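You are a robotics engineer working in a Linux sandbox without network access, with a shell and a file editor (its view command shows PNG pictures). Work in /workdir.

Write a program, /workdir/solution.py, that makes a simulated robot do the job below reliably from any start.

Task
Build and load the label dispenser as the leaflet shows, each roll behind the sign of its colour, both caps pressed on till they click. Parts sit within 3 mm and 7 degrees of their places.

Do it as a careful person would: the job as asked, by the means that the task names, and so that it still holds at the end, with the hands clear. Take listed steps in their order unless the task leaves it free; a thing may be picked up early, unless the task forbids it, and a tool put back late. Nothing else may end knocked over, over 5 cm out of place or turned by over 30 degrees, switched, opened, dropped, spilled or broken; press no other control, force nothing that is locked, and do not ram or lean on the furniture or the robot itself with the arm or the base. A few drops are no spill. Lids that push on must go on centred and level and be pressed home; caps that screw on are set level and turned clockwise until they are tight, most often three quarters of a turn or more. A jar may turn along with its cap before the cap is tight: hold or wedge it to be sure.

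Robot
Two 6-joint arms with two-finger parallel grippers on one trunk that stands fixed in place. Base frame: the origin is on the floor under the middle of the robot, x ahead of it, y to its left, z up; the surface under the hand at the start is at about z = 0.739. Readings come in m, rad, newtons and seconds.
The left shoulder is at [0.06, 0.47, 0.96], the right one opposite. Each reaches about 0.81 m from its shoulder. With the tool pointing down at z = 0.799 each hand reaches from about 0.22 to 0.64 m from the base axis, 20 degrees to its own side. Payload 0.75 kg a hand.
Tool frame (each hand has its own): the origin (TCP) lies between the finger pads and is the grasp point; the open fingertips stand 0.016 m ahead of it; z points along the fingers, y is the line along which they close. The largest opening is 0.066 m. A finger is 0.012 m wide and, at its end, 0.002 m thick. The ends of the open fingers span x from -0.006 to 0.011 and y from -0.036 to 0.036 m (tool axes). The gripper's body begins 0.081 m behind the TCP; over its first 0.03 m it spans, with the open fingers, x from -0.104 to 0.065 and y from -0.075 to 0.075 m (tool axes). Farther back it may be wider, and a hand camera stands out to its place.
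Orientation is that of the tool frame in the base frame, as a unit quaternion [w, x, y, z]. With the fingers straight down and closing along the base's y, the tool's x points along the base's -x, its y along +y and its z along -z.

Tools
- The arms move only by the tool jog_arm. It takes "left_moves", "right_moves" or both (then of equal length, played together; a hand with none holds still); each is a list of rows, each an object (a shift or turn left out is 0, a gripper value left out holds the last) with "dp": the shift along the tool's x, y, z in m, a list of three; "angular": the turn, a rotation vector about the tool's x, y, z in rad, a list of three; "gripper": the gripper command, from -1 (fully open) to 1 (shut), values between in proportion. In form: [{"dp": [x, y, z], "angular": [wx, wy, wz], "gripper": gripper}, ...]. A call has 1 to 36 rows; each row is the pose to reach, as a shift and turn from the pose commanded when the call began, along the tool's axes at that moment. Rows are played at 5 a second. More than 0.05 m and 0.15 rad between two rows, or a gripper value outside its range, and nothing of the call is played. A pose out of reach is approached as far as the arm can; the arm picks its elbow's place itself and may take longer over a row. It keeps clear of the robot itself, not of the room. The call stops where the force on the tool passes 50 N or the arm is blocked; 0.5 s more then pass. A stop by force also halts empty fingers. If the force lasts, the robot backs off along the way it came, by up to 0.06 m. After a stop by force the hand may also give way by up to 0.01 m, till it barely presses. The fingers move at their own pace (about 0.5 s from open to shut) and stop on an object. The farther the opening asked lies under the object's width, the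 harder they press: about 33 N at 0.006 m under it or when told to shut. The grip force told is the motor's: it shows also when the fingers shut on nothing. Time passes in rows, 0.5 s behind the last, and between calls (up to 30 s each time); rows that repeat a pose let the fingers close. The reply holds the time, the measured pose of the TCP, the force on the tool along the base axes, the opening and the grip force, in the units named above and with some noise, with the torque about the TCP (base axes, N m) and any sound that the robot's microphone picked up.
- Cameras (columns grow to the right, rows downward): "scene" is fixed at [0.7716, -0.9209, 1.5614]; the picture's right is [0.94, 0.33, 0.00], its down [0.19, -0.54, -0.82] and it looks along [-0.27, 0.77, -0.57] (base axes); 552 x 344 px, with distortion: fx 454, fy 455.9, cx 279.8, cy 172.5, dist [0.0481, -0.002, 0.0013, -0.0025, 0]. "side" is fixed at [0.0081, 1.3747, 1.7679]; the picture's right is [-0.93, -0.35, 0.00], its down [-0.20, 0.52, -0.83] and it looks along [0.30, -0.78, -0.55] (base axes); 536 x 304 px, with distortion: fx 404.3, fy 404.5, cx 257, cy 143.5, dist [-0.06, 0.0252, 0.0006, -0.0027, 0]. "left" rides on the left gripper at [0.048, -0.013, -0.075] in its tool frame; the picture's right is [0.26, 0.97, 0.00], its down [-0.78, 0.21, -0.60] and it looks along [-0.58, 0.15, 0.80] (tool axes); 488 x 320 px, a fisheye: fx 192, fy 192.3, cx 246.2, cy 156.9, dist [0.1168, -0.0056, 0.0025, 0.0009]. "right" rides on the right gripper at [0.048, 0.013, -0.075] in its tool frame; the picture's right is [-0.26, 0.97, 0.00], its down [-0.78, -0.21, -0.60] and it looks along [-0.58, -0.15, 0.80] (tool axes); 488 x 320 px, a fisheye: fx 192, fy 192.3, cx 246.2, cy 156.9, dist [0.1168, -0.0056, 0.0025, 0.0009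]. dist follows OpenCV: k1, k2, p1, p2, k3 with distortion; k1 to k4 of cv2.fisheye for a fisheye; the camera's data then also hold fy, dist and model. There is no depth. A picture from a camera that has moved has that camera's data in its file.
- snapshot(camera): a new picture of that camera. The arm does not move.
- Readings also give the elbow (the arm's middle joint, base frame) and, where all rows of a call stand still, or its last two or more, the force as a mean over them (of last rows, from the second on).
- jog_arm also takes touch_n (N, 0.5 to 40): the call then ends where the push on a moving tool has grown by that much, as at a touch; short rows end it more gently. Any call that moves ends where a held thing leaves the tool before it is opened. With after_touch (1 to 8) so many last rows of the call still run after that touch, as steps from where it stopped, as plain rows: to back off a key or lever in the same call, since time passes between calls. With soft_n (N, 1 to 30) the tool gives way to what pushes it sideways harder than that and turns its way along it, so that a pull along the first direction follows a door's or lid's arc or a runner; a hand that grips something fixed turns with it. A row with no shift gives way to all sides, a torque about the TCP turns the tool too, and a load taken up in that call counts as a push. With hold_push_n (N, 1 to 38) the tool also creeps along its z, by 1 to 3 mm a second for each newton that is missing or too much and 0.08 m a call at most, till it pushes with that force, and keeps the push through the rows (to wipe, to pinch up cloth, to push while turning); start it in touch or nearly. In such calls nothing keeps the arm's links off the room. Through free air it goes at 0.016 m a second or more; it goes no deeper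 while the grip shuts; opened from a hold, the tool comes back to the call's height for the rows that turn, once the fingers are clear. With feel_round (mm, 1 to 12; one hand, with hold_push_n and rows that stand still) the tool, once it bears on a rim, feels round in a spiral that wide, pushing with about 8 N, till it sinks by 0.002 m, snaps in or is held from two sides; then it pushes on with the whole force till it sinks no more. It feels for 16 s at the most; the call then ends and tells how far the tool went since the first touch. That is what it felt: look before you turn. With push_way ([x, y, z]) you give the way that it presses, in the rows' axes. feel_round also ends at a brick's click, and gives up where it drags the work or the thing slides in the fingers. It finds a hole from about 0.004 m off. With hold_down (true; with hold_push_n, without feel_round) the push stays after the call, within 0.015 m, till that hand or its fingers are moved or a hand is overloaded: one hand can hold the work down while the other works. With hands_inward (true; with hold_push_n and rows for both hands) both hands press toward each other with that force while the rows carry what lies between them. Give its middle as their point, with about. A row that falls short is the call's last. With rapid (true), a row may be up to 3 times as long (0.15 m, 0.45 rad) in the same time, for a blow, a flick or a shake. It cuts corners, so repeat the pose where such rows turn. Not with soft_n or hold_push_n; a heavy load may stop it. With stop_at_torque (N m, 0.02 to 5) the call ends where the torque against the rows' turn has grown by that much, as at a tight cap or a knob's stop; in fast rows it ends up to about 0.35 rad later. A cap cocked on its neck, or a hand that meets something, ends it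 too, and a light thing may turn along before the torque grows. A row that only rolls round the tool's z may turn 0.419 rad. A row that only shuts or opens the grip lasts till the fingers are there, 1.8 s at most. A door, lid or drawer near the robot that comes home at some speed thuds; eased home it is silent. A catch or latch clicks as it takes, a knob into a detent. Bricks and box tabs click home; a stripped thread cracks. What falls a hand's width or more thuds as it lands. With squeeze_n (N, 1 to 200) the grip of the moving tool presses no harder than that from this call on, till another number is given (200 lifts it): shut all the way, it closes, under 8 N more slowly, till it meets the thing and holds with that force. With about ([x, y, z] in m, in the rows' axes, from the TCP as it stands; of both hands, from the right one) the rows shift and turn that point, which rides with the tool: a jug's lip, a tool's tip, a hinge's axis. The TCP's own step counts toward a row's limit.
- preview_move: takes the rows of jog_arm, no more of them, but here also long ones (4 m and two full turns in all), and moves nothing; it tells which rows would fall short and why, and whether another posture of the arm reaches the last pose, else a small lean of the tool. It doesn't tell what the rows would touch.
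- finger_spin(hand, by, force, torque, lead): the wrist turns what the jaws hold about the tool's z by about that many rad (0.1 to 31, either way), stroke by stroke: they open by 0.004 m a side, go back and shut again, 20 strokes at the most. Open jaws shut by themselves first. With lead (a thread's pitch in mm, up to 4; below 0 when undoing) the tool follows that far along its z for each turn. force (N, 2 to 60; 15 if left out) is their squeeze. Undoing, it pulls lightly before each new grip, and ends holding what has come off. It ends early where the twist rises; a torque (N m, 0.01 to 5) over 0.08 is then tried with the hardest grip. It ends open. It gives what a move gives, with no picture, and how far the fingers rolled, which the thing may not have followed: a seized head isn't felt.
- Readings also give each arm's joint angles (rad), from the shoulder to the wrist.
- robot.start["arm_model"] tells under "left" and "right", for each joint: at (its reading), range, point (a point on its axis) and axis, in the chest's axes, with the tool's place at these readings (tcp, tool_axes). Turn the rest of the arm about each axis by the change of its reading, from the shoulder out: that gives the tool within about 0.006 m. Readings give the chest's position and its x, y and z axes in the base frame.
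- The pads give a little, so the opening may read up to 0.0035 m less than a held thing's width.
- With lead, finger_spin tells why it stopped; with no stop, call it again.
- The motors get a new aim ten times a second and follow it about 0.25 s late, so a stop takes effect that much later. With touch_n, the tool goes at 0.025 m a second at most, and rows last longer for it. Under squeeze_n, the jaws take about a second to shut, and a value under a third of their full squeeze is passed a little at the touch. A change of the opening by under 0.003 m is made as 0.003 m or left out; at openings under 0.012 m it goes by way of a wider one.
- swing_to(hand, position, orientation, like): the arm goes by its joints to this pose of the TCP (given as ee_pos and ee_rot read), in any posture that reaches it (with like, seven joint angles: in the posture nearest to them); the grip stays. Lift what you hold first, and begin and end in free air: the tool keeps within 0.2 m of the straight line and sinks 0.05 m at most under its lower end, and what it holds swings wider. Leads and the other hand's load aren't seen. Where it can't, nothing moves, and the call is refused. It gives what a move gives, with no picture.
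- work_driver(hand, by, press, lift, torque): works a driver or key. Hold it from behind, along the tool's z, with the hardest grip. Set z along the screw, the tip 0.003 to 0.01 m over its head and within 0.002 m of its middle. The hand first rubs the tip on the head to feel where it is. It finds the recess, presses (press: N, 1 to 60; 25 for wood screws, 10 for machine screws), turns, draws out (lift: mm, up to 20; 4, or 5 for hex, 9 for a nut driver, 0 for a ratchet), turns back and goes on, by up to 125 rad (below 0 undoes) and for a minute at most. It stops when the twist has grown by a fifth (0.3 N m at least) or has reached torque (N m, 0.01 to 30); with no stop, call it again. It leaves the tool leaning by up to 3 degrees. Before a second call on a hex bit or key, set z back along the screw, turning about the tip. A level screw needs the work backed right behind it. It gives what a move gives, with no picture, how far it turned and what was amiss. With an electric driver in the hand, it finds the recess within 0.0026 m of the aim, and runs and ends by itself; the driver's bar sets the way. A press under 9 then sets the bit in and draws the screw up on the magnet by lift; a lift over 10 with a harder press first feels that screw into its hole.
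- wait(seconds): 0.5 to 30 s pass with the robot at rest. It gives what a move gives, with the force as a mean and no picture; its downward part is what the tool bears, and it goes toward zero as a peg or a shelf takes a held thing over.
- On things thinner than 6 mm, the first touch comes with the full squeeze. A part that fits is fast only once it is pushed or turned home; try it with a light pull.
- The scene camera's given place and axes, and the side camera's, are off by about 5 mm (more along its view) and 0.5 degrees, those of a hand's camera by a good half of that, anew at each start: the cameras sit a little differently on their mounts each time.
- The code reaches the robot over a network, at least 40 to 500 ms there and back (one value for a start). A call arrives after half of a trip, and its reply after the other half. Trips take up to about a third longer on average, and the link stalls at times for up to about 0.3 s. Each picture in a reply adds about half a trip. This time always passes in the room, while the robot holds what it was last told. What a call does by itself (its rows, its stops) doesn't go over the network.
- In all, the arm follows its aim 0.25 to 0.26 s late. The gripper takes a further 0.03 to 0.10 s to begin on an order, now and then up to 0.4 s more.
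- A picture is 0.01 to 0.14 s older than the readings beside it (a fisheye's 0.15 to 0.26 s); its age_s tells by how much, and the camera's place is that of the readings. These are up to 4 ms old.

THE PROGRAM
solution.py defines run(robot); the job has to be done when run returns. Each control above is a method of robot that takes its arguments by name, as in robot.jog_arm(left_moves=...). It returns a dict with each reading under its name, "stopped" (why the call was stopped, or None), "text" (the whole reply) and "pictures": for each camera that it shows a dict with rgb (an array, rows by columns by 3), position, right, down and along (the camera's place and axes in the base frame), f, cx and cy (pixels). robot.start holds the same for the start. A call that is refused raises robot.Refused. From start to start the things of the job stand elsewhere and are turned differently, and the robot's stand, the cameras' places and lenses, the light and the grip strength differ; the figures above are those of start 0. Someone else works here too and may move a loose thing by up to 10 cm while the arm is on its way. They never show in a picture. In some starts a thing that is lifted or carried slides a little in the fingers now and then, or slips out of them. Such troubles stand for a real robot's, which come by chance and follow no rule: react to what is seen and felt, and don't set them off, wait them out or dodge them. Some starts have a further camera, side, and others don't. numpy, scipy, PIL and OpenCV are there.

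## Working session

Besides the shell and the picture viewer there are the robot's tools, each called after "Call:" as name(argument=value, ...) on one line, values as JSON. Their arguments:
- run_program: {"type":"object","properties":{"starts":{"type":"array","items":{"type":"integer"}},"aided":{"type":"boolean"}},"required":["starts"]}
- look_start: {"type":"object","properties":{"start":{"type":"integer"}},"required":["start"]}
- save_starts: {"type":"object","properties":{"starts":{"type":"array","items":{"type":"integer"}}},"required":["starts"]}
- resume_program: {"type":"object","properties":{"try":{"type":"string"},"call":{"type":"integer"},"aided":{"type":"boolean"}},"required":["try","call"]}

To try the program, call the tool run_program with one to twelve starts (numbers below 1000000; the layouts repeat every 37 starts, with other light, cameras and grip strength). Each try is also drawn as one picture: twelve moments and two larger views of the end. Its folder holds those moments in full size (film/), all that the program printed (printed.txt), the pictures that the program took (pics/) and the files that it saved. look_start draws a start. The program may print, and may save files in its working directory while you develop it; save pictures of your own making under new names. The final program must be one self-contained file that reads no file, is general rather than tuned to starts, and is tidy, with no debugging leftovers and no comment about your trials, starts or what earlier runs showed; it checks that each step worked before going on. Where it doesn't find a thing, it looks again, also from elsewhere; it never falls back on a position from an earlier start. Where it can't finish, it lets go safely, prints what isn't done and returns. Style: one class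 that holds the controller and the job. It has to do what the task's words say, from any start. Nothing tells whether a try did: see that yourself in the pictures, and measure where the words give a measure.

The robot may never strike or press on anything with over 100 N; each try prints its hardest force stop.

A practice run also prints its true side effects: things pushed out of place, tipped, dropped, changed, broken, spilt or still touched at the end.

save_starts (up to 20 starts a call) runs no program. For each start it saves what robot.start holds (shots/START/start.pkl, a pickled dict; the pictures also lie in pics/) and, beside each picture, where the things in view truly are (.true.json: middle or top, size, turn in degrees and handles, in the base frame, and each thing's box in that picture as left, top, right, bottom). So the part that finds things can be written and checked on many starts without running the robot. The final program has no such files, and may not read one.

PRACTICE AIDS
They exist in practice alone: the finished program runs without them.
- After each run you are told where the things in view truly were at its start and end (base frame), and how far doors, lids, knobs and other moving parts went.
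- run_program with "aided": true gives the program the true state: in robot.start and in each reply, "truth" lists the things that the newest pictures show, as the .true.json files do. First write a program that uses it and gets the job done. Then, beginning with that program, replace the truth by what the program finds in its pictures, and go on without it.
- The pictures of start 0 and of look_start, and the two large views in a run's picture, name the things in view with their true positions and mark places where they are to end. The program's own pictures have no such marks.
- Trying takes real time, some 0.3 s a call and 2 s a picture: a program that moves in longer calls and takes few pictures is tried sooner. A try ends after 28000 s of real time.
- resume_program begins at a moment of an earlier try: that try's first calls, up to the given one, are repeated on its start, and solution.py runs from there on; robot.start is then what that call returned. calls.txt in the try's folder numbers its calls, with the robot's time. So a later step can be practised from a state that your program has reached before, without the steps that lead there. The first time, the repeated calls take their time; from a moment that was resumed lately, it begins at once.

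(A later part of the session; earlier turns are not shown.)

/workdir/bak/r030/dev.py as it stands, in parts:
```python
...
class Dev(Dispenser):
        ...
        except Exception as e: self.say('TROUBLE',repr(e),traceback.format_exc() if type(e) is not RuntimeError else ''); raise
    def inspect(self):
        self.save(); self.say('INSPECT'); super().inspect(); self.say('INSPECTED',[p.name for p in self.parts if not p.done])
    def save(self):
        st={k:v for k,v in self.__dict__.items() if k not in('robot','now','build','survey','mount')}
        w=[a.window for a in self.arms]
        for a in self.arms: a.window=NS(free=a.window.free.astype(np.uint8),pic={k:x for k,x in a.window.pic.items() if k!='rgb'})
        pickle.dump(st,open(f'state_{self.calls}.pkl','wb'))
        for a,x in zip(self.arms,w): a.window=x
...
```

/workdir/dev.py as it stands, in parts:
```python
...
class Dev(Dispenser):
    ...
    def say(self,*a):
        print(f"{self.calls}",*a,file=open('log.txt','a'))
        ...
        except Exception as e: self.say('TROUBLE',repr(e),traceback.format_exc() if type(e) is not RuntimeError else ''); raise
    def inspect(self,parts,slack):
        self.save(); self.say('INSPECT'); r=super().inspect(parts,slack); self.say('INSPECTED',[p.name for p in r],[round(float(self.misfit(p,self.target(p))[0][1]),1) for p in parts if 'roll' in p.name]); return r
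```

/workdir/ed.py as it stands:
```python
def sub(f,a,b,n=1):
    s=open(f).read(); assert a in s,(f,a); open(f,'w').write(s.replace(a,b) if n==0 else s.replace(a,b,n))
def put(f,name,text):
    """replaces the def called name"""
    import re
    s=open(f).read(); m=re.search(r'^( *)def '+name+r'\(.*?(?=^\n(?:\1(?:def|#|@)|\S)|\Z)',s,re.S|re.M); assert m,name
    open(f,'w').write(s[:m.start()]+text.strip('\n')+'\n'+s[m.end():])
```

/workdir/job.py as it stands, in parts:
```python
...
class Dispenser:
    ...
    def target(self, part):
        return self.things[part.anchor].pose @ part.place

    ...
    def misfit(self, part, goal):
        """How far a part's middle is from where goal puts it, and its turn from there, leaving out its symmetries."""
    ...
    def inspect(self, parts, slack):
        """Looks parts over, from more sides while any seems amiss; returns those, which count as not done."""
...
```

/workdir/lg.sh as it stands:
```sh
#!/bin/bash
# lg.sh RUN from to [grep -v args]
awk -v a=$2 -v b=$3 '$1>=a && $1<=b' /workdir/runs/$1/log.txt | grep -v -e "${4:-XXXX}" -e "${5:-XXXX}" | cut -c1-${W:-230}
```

```bash
cd /workdir && cp bak/r030/dev.py dev.py && python3 - <<'EOF'
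from ed import *
sub('dev.py','''    def inspect(self):
        self.save(); self.say('INSPECT'); super().inspect(); self.say('INSPECTED',[p.name for p in self.parts if not p.done])
''','''    def inspect(self,parts,slack):
        self.save(); self.say('INSPECT'); r=super().inspect(parts,slack); self.say('INSPECTED',[p.name for p in r],[round(float(self.misfit(p,self.target(p))[0][1]),1) for p in parts if 'roll' in p.name]); return r
''')
EOF
python3 -c "import dev; print(dev.Dev.load)"; diff bak/r030/job.py job.py | head -80
```

```text
<bound method Dev.load of <class 'dev.Dev'>>
555,556c555,556
<         """By how much the fingers open wider than a part to take it: less where it stands among the others."""
<         return 7 if np.linalg.norm(self.misfit(part, self.target(part))[0]) < 12 and part.name.endswith('roll') else 14
---
>         """By how much the fingers may open wider than a part: less where it is a roll among the others."""
>         return 5.5 if np.linalg.norm(self.misfit(part, self.target(part))[0]) < 12 and part.name.endswith('roll') else 14
677c677
<         self.grip(arm, min(part.width + 7, 66))
---
>         self.grip(arm, min(part.width + min(self.leeway(part), 7), 66))
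783,785c783,785
<     def inspect(self):
<         """Looks the dispenser over, from more sides while any part seems amiss; such parts count as not done."""
<         views, amiss = [], self.parts
---
>     def inspect(self, parts, slack):
>         """Looks parts over, from more sides while any seems amiss; returns those, which count as not done."""
>         views = []
789c789
<             for part in amiss:
---
>             for part in parts:
791,792c791,792
<             amiss = [part for part in amiss if not self.placed(part, 2.8)]
<             if not amiss:
---
>             parts = [part for part in parts if not self.placed(part, slack)]
>             if not parts:
794c794
<         for part in amiss:
---
>         for part in parts:
795a796,805
>         return parts
> 
>     def review(self, parts, slack):
>         """Makes sure that mounted parts are still in place, and sets rolls and signs right that are not."""
>         for _ in range(3):
>             amiss = self.inspect(parts, slack)
>             if not amiss or not all(part.name.endswith(('roll', 'sign')) for part in amiss):
>                 return
>             for part in amiss:
>                 self.mount(part)
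816a827
>         rolls = [part for part in self.parts if part.name.endswith('roll')]
819,825c830,832
<         for _ in range(2):
<             self.inspect()
<             amiss = [part for part in self.parts if not part.done]
<             if not amiss or not all(part.name.endswith(('roll', 'sign')) for part in amiss):
<                 return
<             for part in amiss:
<                 self.mount(part)
---
>             if part is rolls[-1]:
>                 self.review(rolls, 2.0)
>         self.review(self.parts, 2.8)
```

Call:
resume_program(try="030_start1001", call=508, aided=true)

```text
start 1001: the program ran to its end; ended at 1809 s after 166 calls; force stops 0; side effects: none; picture: runs/032_start1001/film.png
truly, at the start (base frame, m): divider plate middle [0.549, 0.319, 0.772], turned -86.0 degrees; divider plate middle [0.552, 0.274, 0.772], turned -86.0 degrees; divider plate middle [0.555, 0.229, 0.772], turned -86.0 degrees; divider plate middle [0.558, 0.184, 0.772], turned -86.0 degrees; roller middle [0.381, 0.241, 0.761], turned -86.0 degrees; roller middle [0.437, 0.245, 0.761], turned -86.0 degrees; sticker roll middle [0.596, -0.272, 0.779], turned -86.0 degrees; lane sign middle [0.495, -0.353, 0.762], turned -86.0 degrees; sticker roll middle [0.601, -0.356, 0.779], turned -86.0 degrees; lane sign middle [0.486, -0.203, 0.762], turned -86.0 degrees; sticker roll middle [0.59, -0.187, 0.779], turned -86.0 degrees; lane sign middle [0.491, -0.278, 0.762], turned -86.0 degrees; guide bar middle [0.39, -0.019, 0.759], turned -86.0 degrees; push cap middle [0.392, -0.202, 0.754], turned 68.0 degrees; push cap middle [0.398, -0.281, 0.754], turned 99.0 degrees; dispenser kit board middle [0.495, -0.012, 0.747],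 turned -86.0 degrees
truly, at the end (base frame, m): divider plate middle [0.553, 0.082, 0.778], turned -86.0 degrees; divider plate middle [0.557, 0.022, 0.778], turned -86.0 degrees; divider plate middle [0.56, -0.038, 0.778], turned 94.0 degrees; divider plate middle [0.564, -0.098, 0.778], turned 94.0 degrees; roller middle [0.585, -0.007, 0.796], turned -86.0 degrees; roller middle [0.532, -0.011, 0.796], turned -86.0 degrees; sticker roll middle [0.555, 0.054, 0.826], turned -86.0 degrees; lane sign middle [0.467, 0.047, 0.793], turned -87.0 degrees; sticker roll middle [0.559, -0.008, 0.826], turned -86.0 degrees; lane sign middle [0.471, -0.013, 0.793], turned -86.0 degrees; sticker roll middle [0.562, -0.067, 0.826], turned -86.0 degrees; lane sign middle [0.475, -0.073, 0.793], turned -87.0 degrees; guide bar middle [0.471, -0.013, 0.779], turned -86.0 degrees; push cap middle [0.465, 0.084, 0.794], turned -35.0 degrees; push cap middle [0.477, -0.111, 0.794], turned -137.0 degrees
The dispenser is built and loaded.
cpu 52
```

```bash
cd /workdir && ./lg.sh 032_start1001 508 560 look vantage | cut -c1-200; grep -e INSPECTED runs/032_start1001/log.txt; grep "SEAT.*roll " runs/032_start1001/log.txt | tail -3
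```

```text
508 INSPECT
518   SEAT yellow roll False 273 0.80 [-0.7 2.8 0.9 | 1 0 1] 273 0.77 [-1.0 2.9 1.2 | 1 -1 1]
518   SEAT red roll True 144 0.66 [-0.3 -0.2 0.5 | 1 -0 -0] 144 0.71 [-1.0 0.7 1.1 | 24 1 18]
518   SEAT green roll True 317 0.67 [-0.2 0.8 0.3 | 0 0 -0] 317 0.68 [-0.2 0.9 0.5 | 5 -0 -2]
526   SEAT yellow roll False 477 0.76 [-0.8 2.8 1.0 | 1 -0 2] 476 0.76 [-1.0 2.9 1.1 | 3 -2 3]
526 INSPECTED ['yellow roll'] [2.8, -0.2, 0.8]
526 plan yellow roll 1.0s cost 12.9 right at [-5.4  0.  30.5] dir [36.6  0.1] cam 88
530     sight yellow roll True 130 0.96 [0.6 0.2 0.0 | 0 -0 2] 130 0.96 [0.6 0.2 0.3 | 1 -0 4] at [63.7 3.3 82.6 | 1 -0 5]
531     settle [0.3 0.2 -0.4 | -1 1 -1]
532     sight yellow roll True 150 0.91 [0.0 -0.1 0.0 | 0 -0 2] 150 0.90 [0.1 -0.1 0.2 | 1 -0 3] at [63.7 3.2 82.7 | 1 -0 7]
536     settle [-1.2 -0.7 -9.2 | -9 10 -1] [-0.4 -0.1 -3.9 | -3 3 -1] [-0.7 -0.5 -2.9 | -6 1 0] [0.1 0.6 0.2 | 2 3 -2]
539     sight yellow roll True 133 0.86 [0.1 0.1 -0.2 | -1 -0 0] 133 0.86 [0.1 0.1 -0.2 | -3 -0 -1] at [64.6 2.7 130.8 | -1 12 5]
539   TOOK yellow roll w 45.4 slip [0.1 0.1 0.1 | 0 3 1]
539 plan yellow roll 0.0s cost 6.1 right at [-5.2  0.1 30.6] dir [36.   0.1] cam 88
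544     sight yellow roll True 232 0.85 [0.1 0.0 0.3 | -1 0 -0] 232 0.86 [0.1 -0.0 0.3 | -4 0 -2] at [64.1 -0.8 123.2 | -8 8 -3]
547     sight yellow roll True 221 0.89 [0.0 -0.0 -0.0 | -1 0 0] 221 0.89 [0.0 -0.0 -0.1 | -3 -0 -0] at [65.4 0.4 112.0 | 0 -4 1]
548     settle [-0.2 -0.6 1.4 | 5 1 -5]
552   LOWER 14:(-1.2 -1.3 10.8 F1) 11:(-0.3 1.1 11.0 F-4) 7:(-0.6 -0.6 6.5 F2) 4:(0.7 0.1 5.1 F1)  -1 1 2]
554     sight yellow roll True 207 0.88 [-0.5 -0.0 -0.1 | 0 -0 -1] 207 0.88 [-0.5 -0.0 -0.1 | -2 -0 -3] at [64.4 0.4 86.6 | -4 -2 5]
554   SUNK True [-0.0 -0.3 5.0 | -4 -0 3]
557   RELEASE yellow roll -0.3 -0.2 -0.2 0.7
559   SEAT yellow roll True 230 0.85 [-0.3 -0.4 1.0 | -0 0 1] 230 0.85 [-0.4 -0.2 1.4 | 4 0 5]
559 INSPECT
526 INSPECTED ['yellow roll'] [2.8, -0.2, 0.8]
570 INSPECTED [] [-0.1, 1.6, 0.5]
671 INSPECTED [] [-0.4, -1.0, -0.1, 1.7, 0.6]
671   SEAT yellow roll True 277 0.74 [-1.0 -0.1 1.1 | 1 0 1] 277 0.75 [-1.3 0.0 1.3 | 4 1 0]
671   SEAT red roll True 135 0.60 [-0.4 1.7 0.3 | 1 0 -1] 135 0.65 [-1.2 2.1 1.3 | 19 -1 2]
671   SEAT green roll True 310 0.64 [-0.5 0.6 0.3 | 0 0 -1] 310 0.67 [-0.6 0.6 0.5 | 4 1 -4]
```

Call:
run_program(starts=[1001,1006,2002,2004,2016,2017,2025,2027,2030,2014,2034,2020], aided=true)

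```text
start 1001: the program ran to its end; ended at 1686 s after 636 calls; force stops 0; side effects: none; picture: runs/033_start1001/film.png
truly, at the start (base frame, m): divider plate middle [0.549, 0.319, 0.772], turned -86.0 degrees; divider plate middle [0.552, 0.274, 0.772], turned -86.0 degrees; divider plate middle [0.555, 0.229, 0.772], turned -86.0 degrees; divider plate middle [0.558, 0.184, 0.772], turned -86.0 degrees; roller middle [0.381, 0.241, 0.761], turned -86.0 degrees; roller middle [0.437, 0.245, 0.761], turned -86.0 degrees; sticker roll middle [0.596, -0.272, 0.779], turned -86.0 degrees; lane sign middle [0.495, -0.353, 0.762], turned -86.0 degrees; sticker roll middle [0.601, -0.356, 0.779], turned -86.0 degrees; lane sign middle [0.486, -0.203, 0.762], turned -86.0 degrees; sticker roll middle [0.59, -0.187, 0.779], turned -86.0 degrees; lane sign middle [0.491, -0.278, 0.762], turned -86.0 degrees; guide bar middle [0.39, -0.019, 0.759], turned -86.0 degrees; push cap middle [0.392, -0.202, 0.754], turned 68.0 degrees; push cap middle [0.398, -0.281, 0.754], turned 99.0 degrees; dispenser kit board middle [0.495, -0.012, 0.747], turned -86.0 degrees
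truly, at the end (base frame, m): divider plate middle [0.553, 0.081, 0.778], turned -87.0 degrees; divider plate middle [0.556, 0.022, 0.778], turned -87.0 degrees; divider plate middle [0.56, -0.038, 0.778], turned 93.0 degrees; divider plate middle [0.564, -0.098, 0.778], turned 93.0 degrees; roller middle [0.585, -0.006, 0.796], turned -86.0 degrees; roller middle [0.531, -0.009, 0.796], turned -86.0 degrees; sticker roll middle [0.554, 0.053, 0.826], turned -86.0 degrees; lane sign middle [0.468, 0.047, 0.793], turned -88.0 degrees; sticker roll middle [0.558, -0.009, 0.826], turned -86.0 degrees; lane sign middle [0.472, -0.013, 0.793], turned -86.0 degrees; sticker roll middle [0.562, -0.067, 0.826], turned -86.0 degrees; lane sign middle [0.475, -0.073, 0.793], turned -87.0 degrees; guide bar middle [0.471, -0.013, 0.779], turned -87.0 degrees; push cap middle [0.465, 0.084, 0.794], turned -59.0 degrees; push cap middle [0.477, -0.111, 0.794], turned -171.0 degrees
The dispenser is built and loaded.
cpu 200

start 1006: the program ran to its end; ended at 1345 s after 593 calls; force stops 0; side effects: none; picture: runs/033_start1006/film.png
truly, at the start (base frame, m): divider plate middle [0.518, 0.362, 0.784], turned -87.0 degrees; divider plate middle [0.521, 0.317, 0.784], turned -87.0 degrees; divider plate middle [0.523, 0.272, 0.784], turned -87.0 degrees; divider plate middle [0.525, 0.227, 0.784], turned -87.0 degrees; roller middle [0.349, 0.286, 0.772], turned -87.0 degrees; roller middle [0.405, 0.289, 0.772], turned -87.0 degrees; sticker roll middle [0.558, -0.229, 0.791], turned -87.0 degrees; lane sign middle [0.457, -0.309, 0.774], turned -87.0 degrees; sticker roll middle [0.562, -0.314, 0.791], turned -87.0 degrees; lane sign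 middle [0.449, -0.159, 0.774], turned -87.0 degrees; sticker roll middle [0.554, -0.144, 0.791], turned -87.0 degrees; lane sign middle [0.453, -0.234, 0.774], turned -87.0 degrees; guide bar middle [0.355, 0.026, 0.77], turned -87.0 degrees; push cap middle [0.37, -0.173, 0.765], turned -87.0 degrees; push cap middle [0.374, -0.243, 0.765], turned -87.0 degrees; dispenser kit board middle [0.46, 0.031, 0.758], turned -87.0 degrees
truly, at the end (base frame, m): divider plate middle [0.519, 0.125, 0.79], turned -87.0 degrees; divider plate middle [0.522, 0.065, 0.79], turned -87.0 degrees; divider plate middle [0.525, 0.005, 0.79], turned -87.0 degrees; divider plate middle [0.528, -0.055, 0.79], turned 93.0 degrees; roller middle [0.55, 0.037, 0.807], turned -87.0 degrees; roller middle [0.497, 0.033, 0.807], turned -87.0 degrees; sticker roll middle [0.521, 0.093, 0.838], turned -87.0 degrees; lane sign middle [0.433, 0.089, 0.805], turned -87.0 degrees; sticker roll middle [0.524, 0.035, 0.838], turned -87.0 degrees; lane sign middle [0.437, 0.03, 0.805], turned -87.0 degrees; sticker roll middle [0.527, -0.025, 0.838], turned -87.0 degrees; lane sign middle [0.439, -0.03, 0.805], turned -87.0 degrees; guide bar middle [0.436, 0.03, 0.79], turned -87.0 degrees; push cap middle [0.431, 0.128, 0.805], turned -132.0 degrees; push cap middle [0.441, -0.068, 0.805], turned -43.0 degrees
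The dispenser is built and loaded.
cpu 165

start 2002: the program ran to its end; ended at 1706 s after 666 calls; force stops 0; side effects: none; picture: runs/033_start2002/film.png
truly, at the start (base frame, m): divider plate middle [0.596, 0.218, 0.772], turned -93.0 degrees; divider plate middle [0.593, 0.173, 0.772], turned -93.0 degrees; divider plate middle [0.591, 0.128, 0.772], turned -93.0 degrees; divider plate middle [0.588, 0.083, 0.772], turned -93.0 degrees; roller middle [0.419, 0.161, 0.761], turned -93.0 degrees; roller middle [0.475, 0.158, 0.761], turned -93.0 degrees; sticker roll middle [0.571, -0.374, 0.779], turned -93.0 degrees; lane sign middle [0.461, -0.443, 0.762], turned -93.0 degrees; sticker roll middle [0.566, -0.459, 0.779], turned -93.0 degrees; lane sign middle [0.47, -0.293, 0.762], turned -93.0 degrees; sticker roll middle [0.576, -0.289, 0.779], turned -93.0 degrees; lane sign middle [0.466, -0.368, 0.762], turned -93.0 degrees; guide bar middle [0.397, -0.098, 0.759], turned -93.0 degrees; push cap middle [0.39, -0.298, 0.754], turned -93.0 degrees; push cap middle [0.378, -0.356, 0.754], turned 11.0 degrees; dispenser base middle [0.542, -0.107, 0.769], turned -93.0 degrees
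truly, at the end (base frame, m): divider plate middle [0.571, -0.018, 0.778], turned 87.0 degrees; divider plate middle [0.567, -0.078, 0.778], turned 86.0 degrees; divider plate middle [0.563, -0.138, 0.778], turned 87.0 degrees; divider plate middle [0.56, -0.198, 0.778], turned 87.0 degrees; roller middle [0.592, -0.11, 0.796], turned -93.0 degrees; roller middle [0.539, -0.105, 0.796], turned -93.0 degrees; sticker roll middle [0.569, -0.047, 0.826], turned -93.0 degrees; lane sign middle [0.481, -0.044, 0.793], turned -93.0 degrees; sticker roll middle [0.565, -0.108, 0.826], turned -93.0 degrees; lane sign middle [0.478, -0.103, 0.793], turned -93.0 degrees; sticker roll middle [0.561, -0.169, 0.826], turned -93.0 degrees; lane sign middle [0.475, -0.164, 0.793], turned -93.0 degrees; guide bar middle [0.478, -0.103, 0.779], turned -93.0 degrees; push cap middle [0.484, -0.005, 0.794], turned -168.0 degrees; push cap middle [0.472, -0.201, 0.794], turned -109.0 degrees
The dispenser is built and loaded.
cpu 211

start 2004: the program ran to its end; ended at 2046 s after 568 calls; force stops 0; side effects: none; picture: runs/033_start2004/film.png
truly, at the start (base frame, m): divider plate middle [0.609, 0.342, 0.789], turned -90.0 degrees; divider plate middle [0.608, 0.297, 0.789], turned -90.0 degrees; divider plate middle [0.608, 0.252, 0.789], turned -90.0 degrees; divider plate middle [0.608, 0.207, 0.789], turned -90.0 degrees; roller middle [0.435, 0.275, 0.778], turned -90.0 degrees; roller middle [0.491, 0.275, 0.778], turned -90.0 degrees; sticker roll middle [0.615, -0.251, 0.796], turned -90.0 degrees; lane sign middle [0.509, -0.325, 0.779], turned -90.0 degrees; sticker roll middle [0.614, -0.336, 0.796], turned -90.0 degrees; lane sign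 middle [0.51, -0.175, 0.779], turned -90.0 degrees; sticker roll middle [0.615, -0.166, 0.796], turned -90.0 degrees; lane sign middle [0.51, -0.25, 0.779], turned -90.0 degrees; guide bar middle [0.426, 0.015, 0.776], turned -90.0 degrees; push cap middle [0.43, -0.185, 0.771], turned -90.0 degrees; push cap middle [0.43, -0.255, 0.771], turned -90.0 degrees; dispenser kit board middle [0.531, 0.015, 0.764], turned -90.0 degrees
truly, at the end (base frame, m): divider plate middle [0.595, 0.104, 0.795], turned -90.0 degrees; divider plate middle [0.595, 0.044, 0.795], turned -90.0 degrees; divider plate middle [0.595, -0.016, 0.795], turned 90.0 degrees; divider plate middle [0.594, -0.076, 0.795], turned 90.0 degrees; roller middle [0.622, 0.014, 0.813], turned -90.0 degrees; roller middle [0.568, 0.015, 0.813], turned -90.0 degrees; sticker roll middle [0.607, -0.222, 0.803], turned -92.0 degrees; lane sign middle [0.509, -0.325, 0.779], turned -90.0 degrees; sticker roll middle [0.595, 0.014, 0.843], turned -90.0 degrees; lane sign middle [0.51, -0.175, 0.779], turned -90.0 degrees; sticker roll middle [0.616, -0.159, 0.804], turned -92.0 degrees; lane sign middle [0.51, -0.25, 0.779], turned -90.0 degrees; guide bar middle [0.507, 0.014, 0.796], turned -90.0 degrees; push cap middle [0.507, 0.112, 0.811], turned 13.0 degrees; push cap middle [0.507, -0.084, 0.811], turned 64.0 degrees
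Given up: the red roll is not to be found.
Not done: red roll, green roll, red sign, yellow sign, green sign.
cpu 296

start 2016: the program ran to its end; ended at 1681 s after 678 calls; force stops 0; side effects: none; picture: runs/033_start2016/film.png
truly, at the start (base frame, m): divider plate middle [0.608, 0.239, 0.772], turned -94.0 degrees; divider plate middle [0.605, 0.194, 0.772], turned -94.0 degrees; divider plate middle [0.602, 0.149, 0.772], turned -94.0 degrees; divider plate middle [0.599, 0.104, 0.772], turned -94.0 degrees; roller middle [0.431, 0.184, 0.76], turned -94.0 degrees; roller middle [0.487, 0.18, 0.76], turned -94.0 degrees; sticker roll middle [0.577, -0.353, 0.779], turned -94.0 degrees; lane sign middle [0.467, -0.42, 0.762], turned -94.0 degrees; sticker roll middle [0.572, -0.437, 0.779], turned -94.0 degrees; lane sign middle [0.478, -0.271, 0.762], turned -94.0 degrees; sticker roll middle [0.583, -0.268, 0.779], turned -94.0 degrees; lane sign middle [0.473, -0.345, 0.762], turned -94.0 degrees; guide bar middle [0.406, -0.075, 0.758], turned -94.0 degrees; push cap middle [0.397, -0.275, 0.753], turned -94.0 degrees; push cap middle [0.392, -0.345, 0.753], turned -94.0 degrees; dispenser base middle [0.551, -0.085, 0.769], turned -94.0 degrees
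truly, at the end (base frame, m): divider plate middle [0.58, 0.003, 0.778], turned -94.0 degrees; divider plate middle [0.576, -0.057, 0.778], turned 86.0 degrees; divider plate middle [0.572, -0.116, 0.778], turned 86.0 degrees; divider plate middle [0.568, -0.176, 0.778], turned 86.0 degrees; roller middle [0.601, -0.089, 0.795], turned -94.0 degrees; roller middle [0.548, -0.084, 0.795], turned -94.0 degrees; sticker roll middle [0.578, -0.026, 0.826], turned -94.0 degrees; lane sign middle [0.492, -0.02, 0.793], turned -94.0 degrees; sticker roll middle [0.574, -0.088, 0.826], turned -94.0 degrees; lane sign middle [0.488, -0.08, 0.793], turned -94.0 degrees; sticker roll middle [0.57, -0.146, 0.826], turned -94.0 degrees; lane sign middle [0.483, -0.14, 0.793], turned -94.0 degrees; guide bar middle [0.488, -0.08, 0.778], turned -94.0 degrees; push cap middle [0.494, 0.017, 0.793], turned 72.0 degrees; push cap middle [0.48, -0.179, 0.793], turned -143.0 degrees
The dispenser is built and loaded.
cpu 195

start 2017: the program ran to its end; ended at 1878 s after 794 calls; force stops 0; side effects: none; picture: runs/033_start2017/film.png
truly, at the start (base frame, m): divider plate middle [0.629, 0.262, 0.777], turned -94.0 degrees; divider plate middle [0.625, 0.217, 0.777], turned -94.0 degrees; divider plate middle [0.622, 0.173, 0.777], turned -94.0 degrees; divider plate middle [0.619, 0.128, 0.777], turned -94.0 degrees; roller middle [0.451, 0.208, 0.765], turned -94.0 degrees; roller middle [0.507, 0.204, 0.765], turned -94.0 degrees; sticker roll middle [0.594, -0.329, 0.784], turned -94.0 degrees; lane sign middle [0.484, -0.396, 0.767], turned -94.0 degrees; sticker roll middle [0.588, -0.414, 0.784], turned -94.0 degrees; lane sign middle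 [0.495, -0.247, 0.767], turned -94.0 degrees; sticker roll middle [0.601, -0.245, 0.784], turned -94.0 degrees; lane sign middle [0.489, -0.321, 0.767], turned -94.0 degrees; guide bar middle [0.425, -0.051, 0.763], turned -94.0 degrees; push cap middle [0.415, -0.251, 0.758], turned -94.0 degrees; push cap middle [0.409, -0.32, 0.758], turned -94.0 degrees; dispenser kit board middle [0.529, -0.059, 0.751], turned -94.0 degrees
truly, at the end (base frame, m): divider plate middle [0.599, 0.026, 0.783], turned -94.0 degrees; divider plate middle [0.595, -0.033, 0.783], turned 86.0 degrees; divider plate middle [0.591, -0.093, 0.783], turned 86.0 degrees; divider plate middle [0.586, -0.153, 0.783], turned 86.0 degrees; roller middle [0.619, -0.065, 0.8], turned -94.0 degrees; roller middle [0.566, -0.062, 0.8], turned -94.0 degrees; sticker roll middle [0.597, -0.005, 0.831], turned -94.0 degrees; lane sign middle [0.511, 0.003, 0.798], turned -94.0 degrees; sticker roll middle [0.593, -0.064, 0.831], turned -94.0 degrees; lane sign middle [0.506, -0.057, 0.798], turned -94.0 degrees; sticker roll middle [0.588, -0.124, 0.83], turned -94.0 degrees; lane sign middle [0.502, -0.117, 0.798], turned -95.0 degrees; guide bar middle [0.506, -0.057, 0.783], turned -94.0 degrees; push cap middle [0.513, 0.041, 0.798], turned 72.0 degrees; push cap middle [0.498, -0.154, 0.798], turned 68.0 degrees
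The dispenser is built and loaded.
cpu 196

start 2025: the program ran to its end; ended at 1570 s after 612 calls; force stops 0; side effects: none; picture: runs/033_start2025/film.png
truly, at the start (base frame, m): divider plate middle [0.598, 0.333, 0.775], turned -87.0 degrees; divider plate middle [0.6, 0.288, 0.775], turned -87.0 degrees; divider plate middle [0.602, 0.243, 0.775], turned -87.0 degrees; divider plate middle [0.604, 0.199, 0.775], turned -87.0 degrees; roller middle [0.428, 0.258, 0.763], turned -87.0 degrees; roller middle [0.484, 0.26, 0.763], turned -87.0 degrees; sticker roll middle [0.636, -0.258, 0.782], turned -87.0 degrees; lane sign middle [0.534, -0.338, 0.765], turned -87.0 degrees; sticker roll middle [0.64, -0.343, 0.782], turned -87.0 degrees; lane sign middle [0.527, -0.188, 0.765], turned -87.0 degrees; sticker roll middle [0.632, -0.173, 0.782], turned -87.0 degrees; lane sign middle [0.531, -0.263, 0.765], turned -87.0 degrees; guide bar middle [0.433, -0.002, 0.761], turned -87.0 degrees; push cap middle [0.448, -0.202, 0.756], turned -87.0 degrees; push cap middle [0.451, -0.272, 0.756], turned -87.0 degrees; dispenser kit board middle [0.538, 0.003, 0.749], turned -87.0 degrees
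truly, at the end (base frame, m): divider plate middle [0.598, 0.095, 0.781], turned -87.0 degrees; divider plate middle [0.601, 0.035, 0.781], turned -87.0 degrees; divider plate middle [0.604, -0.024, 0.781], turned 93.0 degrees; divider plate middle [0.606, -0.084, 0.781], turned 93.0 degrees; roller middle [0.629, 0.007, 0.798], turned -87.0 degrees; roller middle [0.576, 0.005, 0.798], turned -87.0 degrees; sticker roll middle [0.599, 0.066, 0.829], turned -87.0 degrees; lane sign middle [0.511, 0.062, 0.796], turned -88.0 degrees; sticker roll middle [0.602, 0.005, 0.829], turned -87.0 degrees; lane sign middle [0.515, 0.003, 0.796], turned -87.0 degrees; sticker roll middle [0.605, -0.054, 0.829], turned -87.0 degrees; lane sign middle [0.518, -0.057, 0.796], turned -87.0 degrees; guide bar middle [0.514, 0.002, 0.781], turned -87.0 degrees; push cap middle [0.51, 0.099, 0.796], turned 19.0 degrees; push cap middle [0.518, -0.096, 0.796], turned 15.0 degrees
The dispenser is built and loaded.
cpu 204

start 2027: the program ran to its end; ended at 1560 s after 639 calls; force stops 0; side effects: none; picture: runs/033_start2027/film.png
truly, at the start (base frame, m): divider plate middle [0.583, 0.362, 0.789], turned -86.0 degrees; divider plate middle [0.587, 0.317, 0.789], turned -86.0 degrees; divider plate middle [0.59, 0.273, 0.789], turned -86.0 degrees; divider plate middle [0.594, 0.228, 0.789], turned -86.0 degrees; roller middle [0.416, 0.282, 0.778], turned -86.0 degrees; roller middle [0.472, 0.286, 0.778], turned -86.0 degrees; sticker roll middle [0.64, -0.228, 0.796], turned -86.0 degrees; lane sign middle [0.541, -0.311, 0.779], turned -86.0 degrees; sticker roll middle [0.646, -0.312, 0.796], turned -86.0 degrees; lane sign middle [0.529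, -0.161, 0.779], turned -86.0 degrees; sticker roll middle [0.633, -0.143, 0.796], turned -86.0 degrees; lane sign middle [0.535, -0.236, 0.779], turned -86.0 degrees; guide bar middle [0.429, 0.022, 0.776], turned -86.0 degrees; push cap middle [0.45, -0.177, 0.771], turned -86.0 degrees; push cap middle [0.455, -0.247, 0.771], turned -86.0 degrees; dispenser kit board middle [0.534, 0.03, 0.764], turned -86.0 degrees
truly, at the end (base frame, m): divider plate middle [0.59, 0.125, 0.795], turned -85.0 degrees; divider plate middle [0.595, 0.065, 0.795], turned -85.0 degrees; divider plate middle [0.6, 0.005, 0.795], turned 95.0 degrees; divider plate middle [0.605, -0.055, 0.795], turned 95.0 degrees; roller middle [0.624, 0.037, 0.813], turned -85.0 degrees; roller middle [0.571, 0.032, 0.813], turned -85.0 degrees; sticker roll middle [0.592, 0.097, 0.843], turned -85.0 degrees; lane sign middle [0.505, 0.089, 0.81], turned -85.0 degrees; sticker roll middle [0.598, 0.034, 0.843], turned -85.0 degrees; lane sign middle [0.51, 0.029, 0.81], turned -85.0 degrees; sticker roll middle [0.603, -0.025, 0.843], turned -85.0 degrees; lane sign middle [0.516, -0.03, 0.81], turned -85.0 degrees; guide bar middle [0.511, 0.029, 0.796], turned -85.0 degrees; push cap middle [0.503, 0.126, 0.811], turned 20.0 degrees; push cap middle [0.518, -0.07, 0.811], turned 20.0 degrees
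The dispenser is built and loaded.
cpu 174

start 2030: the program ran to its end; ended at 1820 s after 692 calls; force stops 0; side effects: none; picture: runs/033_start2030/film.png
truly, at the start (base frame, m): divider plate middle [0.636, 0.295, 0.771], turned -92.0 degrees; divider plate middle [0.634, 0.25, 0.771], turned -92.0 degrees; divider plate middle [0.633, 0.205, 0.771], turned -92.0 degrees; divider plate middle [0.632, 0.16, 0.771], turned -92.0 degrees; roller middle [0.461, 0.233, 0.759], turned -92.0 degrees; roller middle [0.517, 0.231, 0.759], turned -92.0 degrees; sticker roll middle [0.629, -0.297, 0.778], turned -92.0 degrees; lane sign middle [0.522, -0.369, 0.761], turned -92.0 degrees; sticker roll middle [0.627, -0.382, 0.778], turned -92.0 degrees; lane sign middle [0.526, -0.219, 0.761], turned -92.0 degrees; sticker roll middle [0.631, -0.212, 0.778], turned -92.0 degrees; lane sign middle [0.524, -0.294, 0.761], turned -92.0 degrees; guide bar middle [0.446, -0.027, 0.757], turned -92.0 degrees; push cap middle [0.446, -0.227, 0.752], turned -92.0 degrees; push cap middle [0.444, -0.297, 0.752], turned -92.0 degrees; dispenser kit board middle [0.551, -0.03, 0.745], turned -92.0 degrees
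truly, at the end (base frame, m): divider plate middle [0.618, 0.058, 0.777], turned -92.0 degrees; divider plate middle [0.616, -0.001, 0.777], turned -92.0 degrees; divider plate middle [0.614, -0.062, 0.777], turned 88.0 degrees; divider plate middle [0.613, -0.122, 0.777], turned 88.0 degrees; roller middle [0.642, -0.033, 0.794], turned -91.0 degrees; roller middle [0.589, -0.031, 0.794], turned -91.0 degrees; sticker roll middle [0.616, 0.028, 0.825], turned -91.0 degrees; lane sign middle [0.529, 0.03, 0.792], turned -92.0 degrees; sticker roll middle [0.615, -0.031, 0.825], turned -91.0 degrees; lane sign middle [0.527, -0.029, 0.792], turned -92.0 degrees; sticker roll middle [0.614, -0.093, 0.825], turned -91.0 degrees; lane sign middle [0.526, -0.089, 0.792], turned -92.0 degrees; guide bar middle [0.527, -0.03, 0.777], turned -92.0 degrees; push cap middle [0.53, 0.069, 0.793], turned 59.0 degrees; push cap middle [0.525, -0.127, 0.793], turned 58.0 degrees
The dispenser is built and loaded.
cpu 196

start 2014: the program ran to its end; ended at 1253 s after 558 calls; force stops 0; side effects: none; picture: runs/033_start2014/film.png
truly, at the start (base frame, m): divider plate middle [0.449, 0.281, 0.787], turned -83.0 degrees; divider plate middle [0.454, 0.236, 0.787], turned -83.0 degrees; divider plate middle [0.459, 0.192, 0.787], turned -83.0 degrees; divider plate middle [0.464, 0.147, 0.787], turned -83.0 degrees; roller middle [0.285, 0.194, 0.776], turned -83.0 degrees; roller middle [0.34, 0.2, 0.776], turned -83.0 degrees; sticker roll middle [0.525, -0.297, 0.795], turned 86.0 degrees; lane sign middle [0.431, -0.393, 0.777], turned -83.0 degrees; sticker roll middle [0.536, -0.391, 0.794], turned -83.0 degrees; lane sign middle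 [0.414, -0.244, 0.777], turned -83.0 degrees; sticker roll middle [0.517, -0.222, 0.794], turned -83.0 degrees; lane sign middle [0.422, -0.319, 0.777], turned -83.0 degrees; guide bar middle [0.307, -0.065, 0.774], turned -83.0 degrees; push cap middle [0.335, -0.263, 0.769], turned -83.0 degrees; push cap middle [0.343, -0.333, 0.769], turned -83.0 degrees; dispenser kit board middle [0.412, -0.053, 0.762], turned -83.0 degrees
truly, at the end (base frame, m): divider plate middle [0.465, 0.044, 0.793], turned -83.0 degrees; divider plate middle [0.472, -0.016, 0.793], turned -83.0 degrees; divider plate middle [0.479, -0.075, 0.793], turned 97.0 degrees; divider plate middle [0.486, -0.135, 0.793], turned 96.0 degrees; roller middle [0.502, -0.043, 0.811], turned -83.0 degrees; roller middle [0.449, -0.048, 0.811], turned -83.0 degrees; sticker roll middle [0.469, 0.013, 0.841], turned 97.0 degrees; lane sign middle [0.381, 0.003, 0.808], turned -83.0 degrees; sticker roll middle [0.476, -0.047, 0.841], turned -83.0 degrees; lane sign middle [0.387, -0.057, 0.808], turned -83.0 degrees; sticker roll middle [0.483, -0.106, 0.841], turned -83.0 degrees; lane sign middle [0.394, -0.116, 0.808], turned -83.0 degrees; guide bar middle [0.387, -0.057, 0.794], turned -83.0 degrees; push cap middle [0.377, 0.042, 0.809], turned 38.0 degrees; push cap middle [0.399, -0.153, 0.809], turned -38.0 degrees; red t-shirt middle [0.623, 0.483, 0.784], its own corners (two of the hem, then the upper outer ends) [[0.555, 0.482, 0.753], [0.616, 0.482, 0.753], [0.667, 0.398, 0.755], [0.559, 0.538, 0.753]], the middle of its top edge [0.727, 0.471, 0.753], 19% lying open
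The dispenser is built and loaded.
cpu 162

start 2034: the program ran to its end; ended at 1586 s after 642 calls; force stops 0; side effects: none; picture: runs/033_start2034/film.png
truly, at the start (base frame, m): divider plate middle [0.564, 0.25, 0.789], turned -94.0 degrees; divider plate middle [0.562, 0.205, 0.789], turned -94.0 degrees; divider plate middle [0.559, 0.16, 0.789], turned -94.0 degrees; divider plate middle [0.556, 0.115, 0.789], turned -94.0 degrees; roller middle [0.388, 0.193, 0.777], turned -94.0 degrees; roller middle [0.443, 0.19, 0.777], turned -94.0 degrees; sticker roll middle [0.538, -0.342, 0.796], turned -94.0 degrees; lane sign middle [0.428, -0.411, 0.779], turned -94.0 degrees; sticker roll middle [0.533, -0.427, 0.796], turned -94.0 degrees; lane sign middle [0.438, -0.261, 0.779], turned -94.0 degrees; sticker roll middle [0.543, -0.257, 0.796], turned -94.0 degrees; lane sign middle [0.433, -0.336, 0.779], turned -94.0 degrees; guide bar middle [0.365, -0.066, 0.776], turned -94.0 degrees; push cap middle [0.357, -0.266, 0.771], turned -94.0 degrees; push cap middle [0.361, -0.326, 0.771], turned -7.0 degrees; dispenser base middle [0.509, -0.075, 0.786], turned -94.0 degrees
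truly, at the end (base frame, m): divider plate middle [0.539, 0.013, 0.795], turned -94.0 degrees; divider plate middle [0.535, -0.046, 0.795], turned 86.0 degrees; divider plate middle [0.532, -0.106, 0.795], turned 86.0 degrees; divider plate middle [0.528, -0.167, 0.795], turned 86.0 degrees; roller middle [0.56, -0.077, 0.812], turned -94.0 degrees; roller middle [0.507, -0.074, 0.812], turned -94.0 degrees; sticker roll middle [0.537, -0.016, 0.843], turned -94.0 degrees; lane sign middle [0.449, -0.01, 0.81], turned -94.0 degrees; sticker roll middle [0.533, -0.077, 0.843], turned -94.0 degrees; lane sign middle [0.445, -0.071, 0.81], turned -93.0 degrees; sticker roll middle [0.529, -0.137, 0.843], turned -94.0 degrees; lane sign middle [0.442, -0.131, 0.81], turned -94.0 degrees; guide bar middle [0.446, -0.071, 0.796], turned -93.0 degrees; push cap middle [0.451, 0.027, 0.811], turned 72.0 degrees; push cap middle [0.439, -0.169, 0.811], turned 66.0 degrees
The dispenser is built and loaded.
cpu 199

start 2020: the program ran to its end; ended at 1682 s after 600 calls; force stops 0; side effects: none; picture: runs/033_start2020/film.png
truly, at the start (base frame, m): divider plate middle [0.457, 0.416, 0.77], turned -83.0 degrees; divider plate middle [0.463, 0.371, 0.77], turned -83.0 degrees; divider plate middle [0.468, 0.327, 0.77], turned -83.0 degrees; divider plate middle [0.473, 0.282, 0.77], turned -83.0 degrees; roller middle [0.293, 0.328, 0.758], turned -83.0 degrees; roller middle [0.349, 0.335, 0.758], turned -83.0 degrees; sticker roll middle [0.538, -0.171, 0.777], turned -83.0 degrees; lane sign middle [0.442, -0.258, 0.76], turned -83.0 degrees; sticker roll middle [0.548, -0.255, 0.777], turned -83.0 degrees; lane sign middle [0.424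, -0.109, 0.76], turned -83.0 degrees; sticker roll middle [0.528, -0.087, 0.777], turned -83.0 degrees; lane sign middle [0.433, -0.184, 0.76], turned -83.0 degrees; guide bar middle [0.317, 0.069, 0.757], turned -83.0 degrees; push cap middle [0.346, -0.129, 0.752], turned -83.0 degrees; push cap middle [0.355, -0.198, 0.752], turned -83.0 degrees; dispenser base middle [0.461, 0.087, 0.767], turned -83.0 degrees
truly, at the end (base frame, m): divider plate middle [0.474, 0.179, 0.776], turned -83.0 degrees; divider plate middle [0.482, 0.119, 0.776], turned 97.0 degrees; divider plate middle [0.489, 0.059, 0.776], turned -83.0 degrees; divider plate middle [0.496, 0.0, 0.776], turned -83.0 degrees; roller middle [0.512, 0.092, 0.793], turned -83.0 degrees; roller middle [0.459, 0.087, 0.793], turned -83.0 degrees; sticker roll middle [0.478, 0.149, 0.824], turned -83.0 degrees; lane sign middle [0.391, 0.138, 0.791], turned -83.0 degrees; sticker roll middle [0.485, 0.09, 0.824], turned -83.0 degrees; lane sign middle [0.397, 0.078, 0.791], turned -83.0 degrees; sticker roll middle [0.493, 0.031, 0.824], turned -83.0 degrees; lane sign middle [0.405, 0.019, 0.791], turned -83.0 degrees; guide bar middle [0.397, 0.079, 0.777], turned -83.0 degrees; push cap middle [0.386, 0.176, 0.792], turned 68.0 degrees; push cap middle [0.41, -0.018, 0.792], turned 131.0 degrees; red t-shirt middle [0.631, 0.619, 0.767], its own corners (two of the hem, then the upper outer ends) [[0.563, 0.617, 0.736], [0.624, 0.618, 0.736], [0.675, 0.534, 0.738], [0.567, 0.674, 0.736]], the middle of its top edge [0.735, 0.608, 0.736], 19% lying open
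The dispenser is built and loaded.
cpu 170
```

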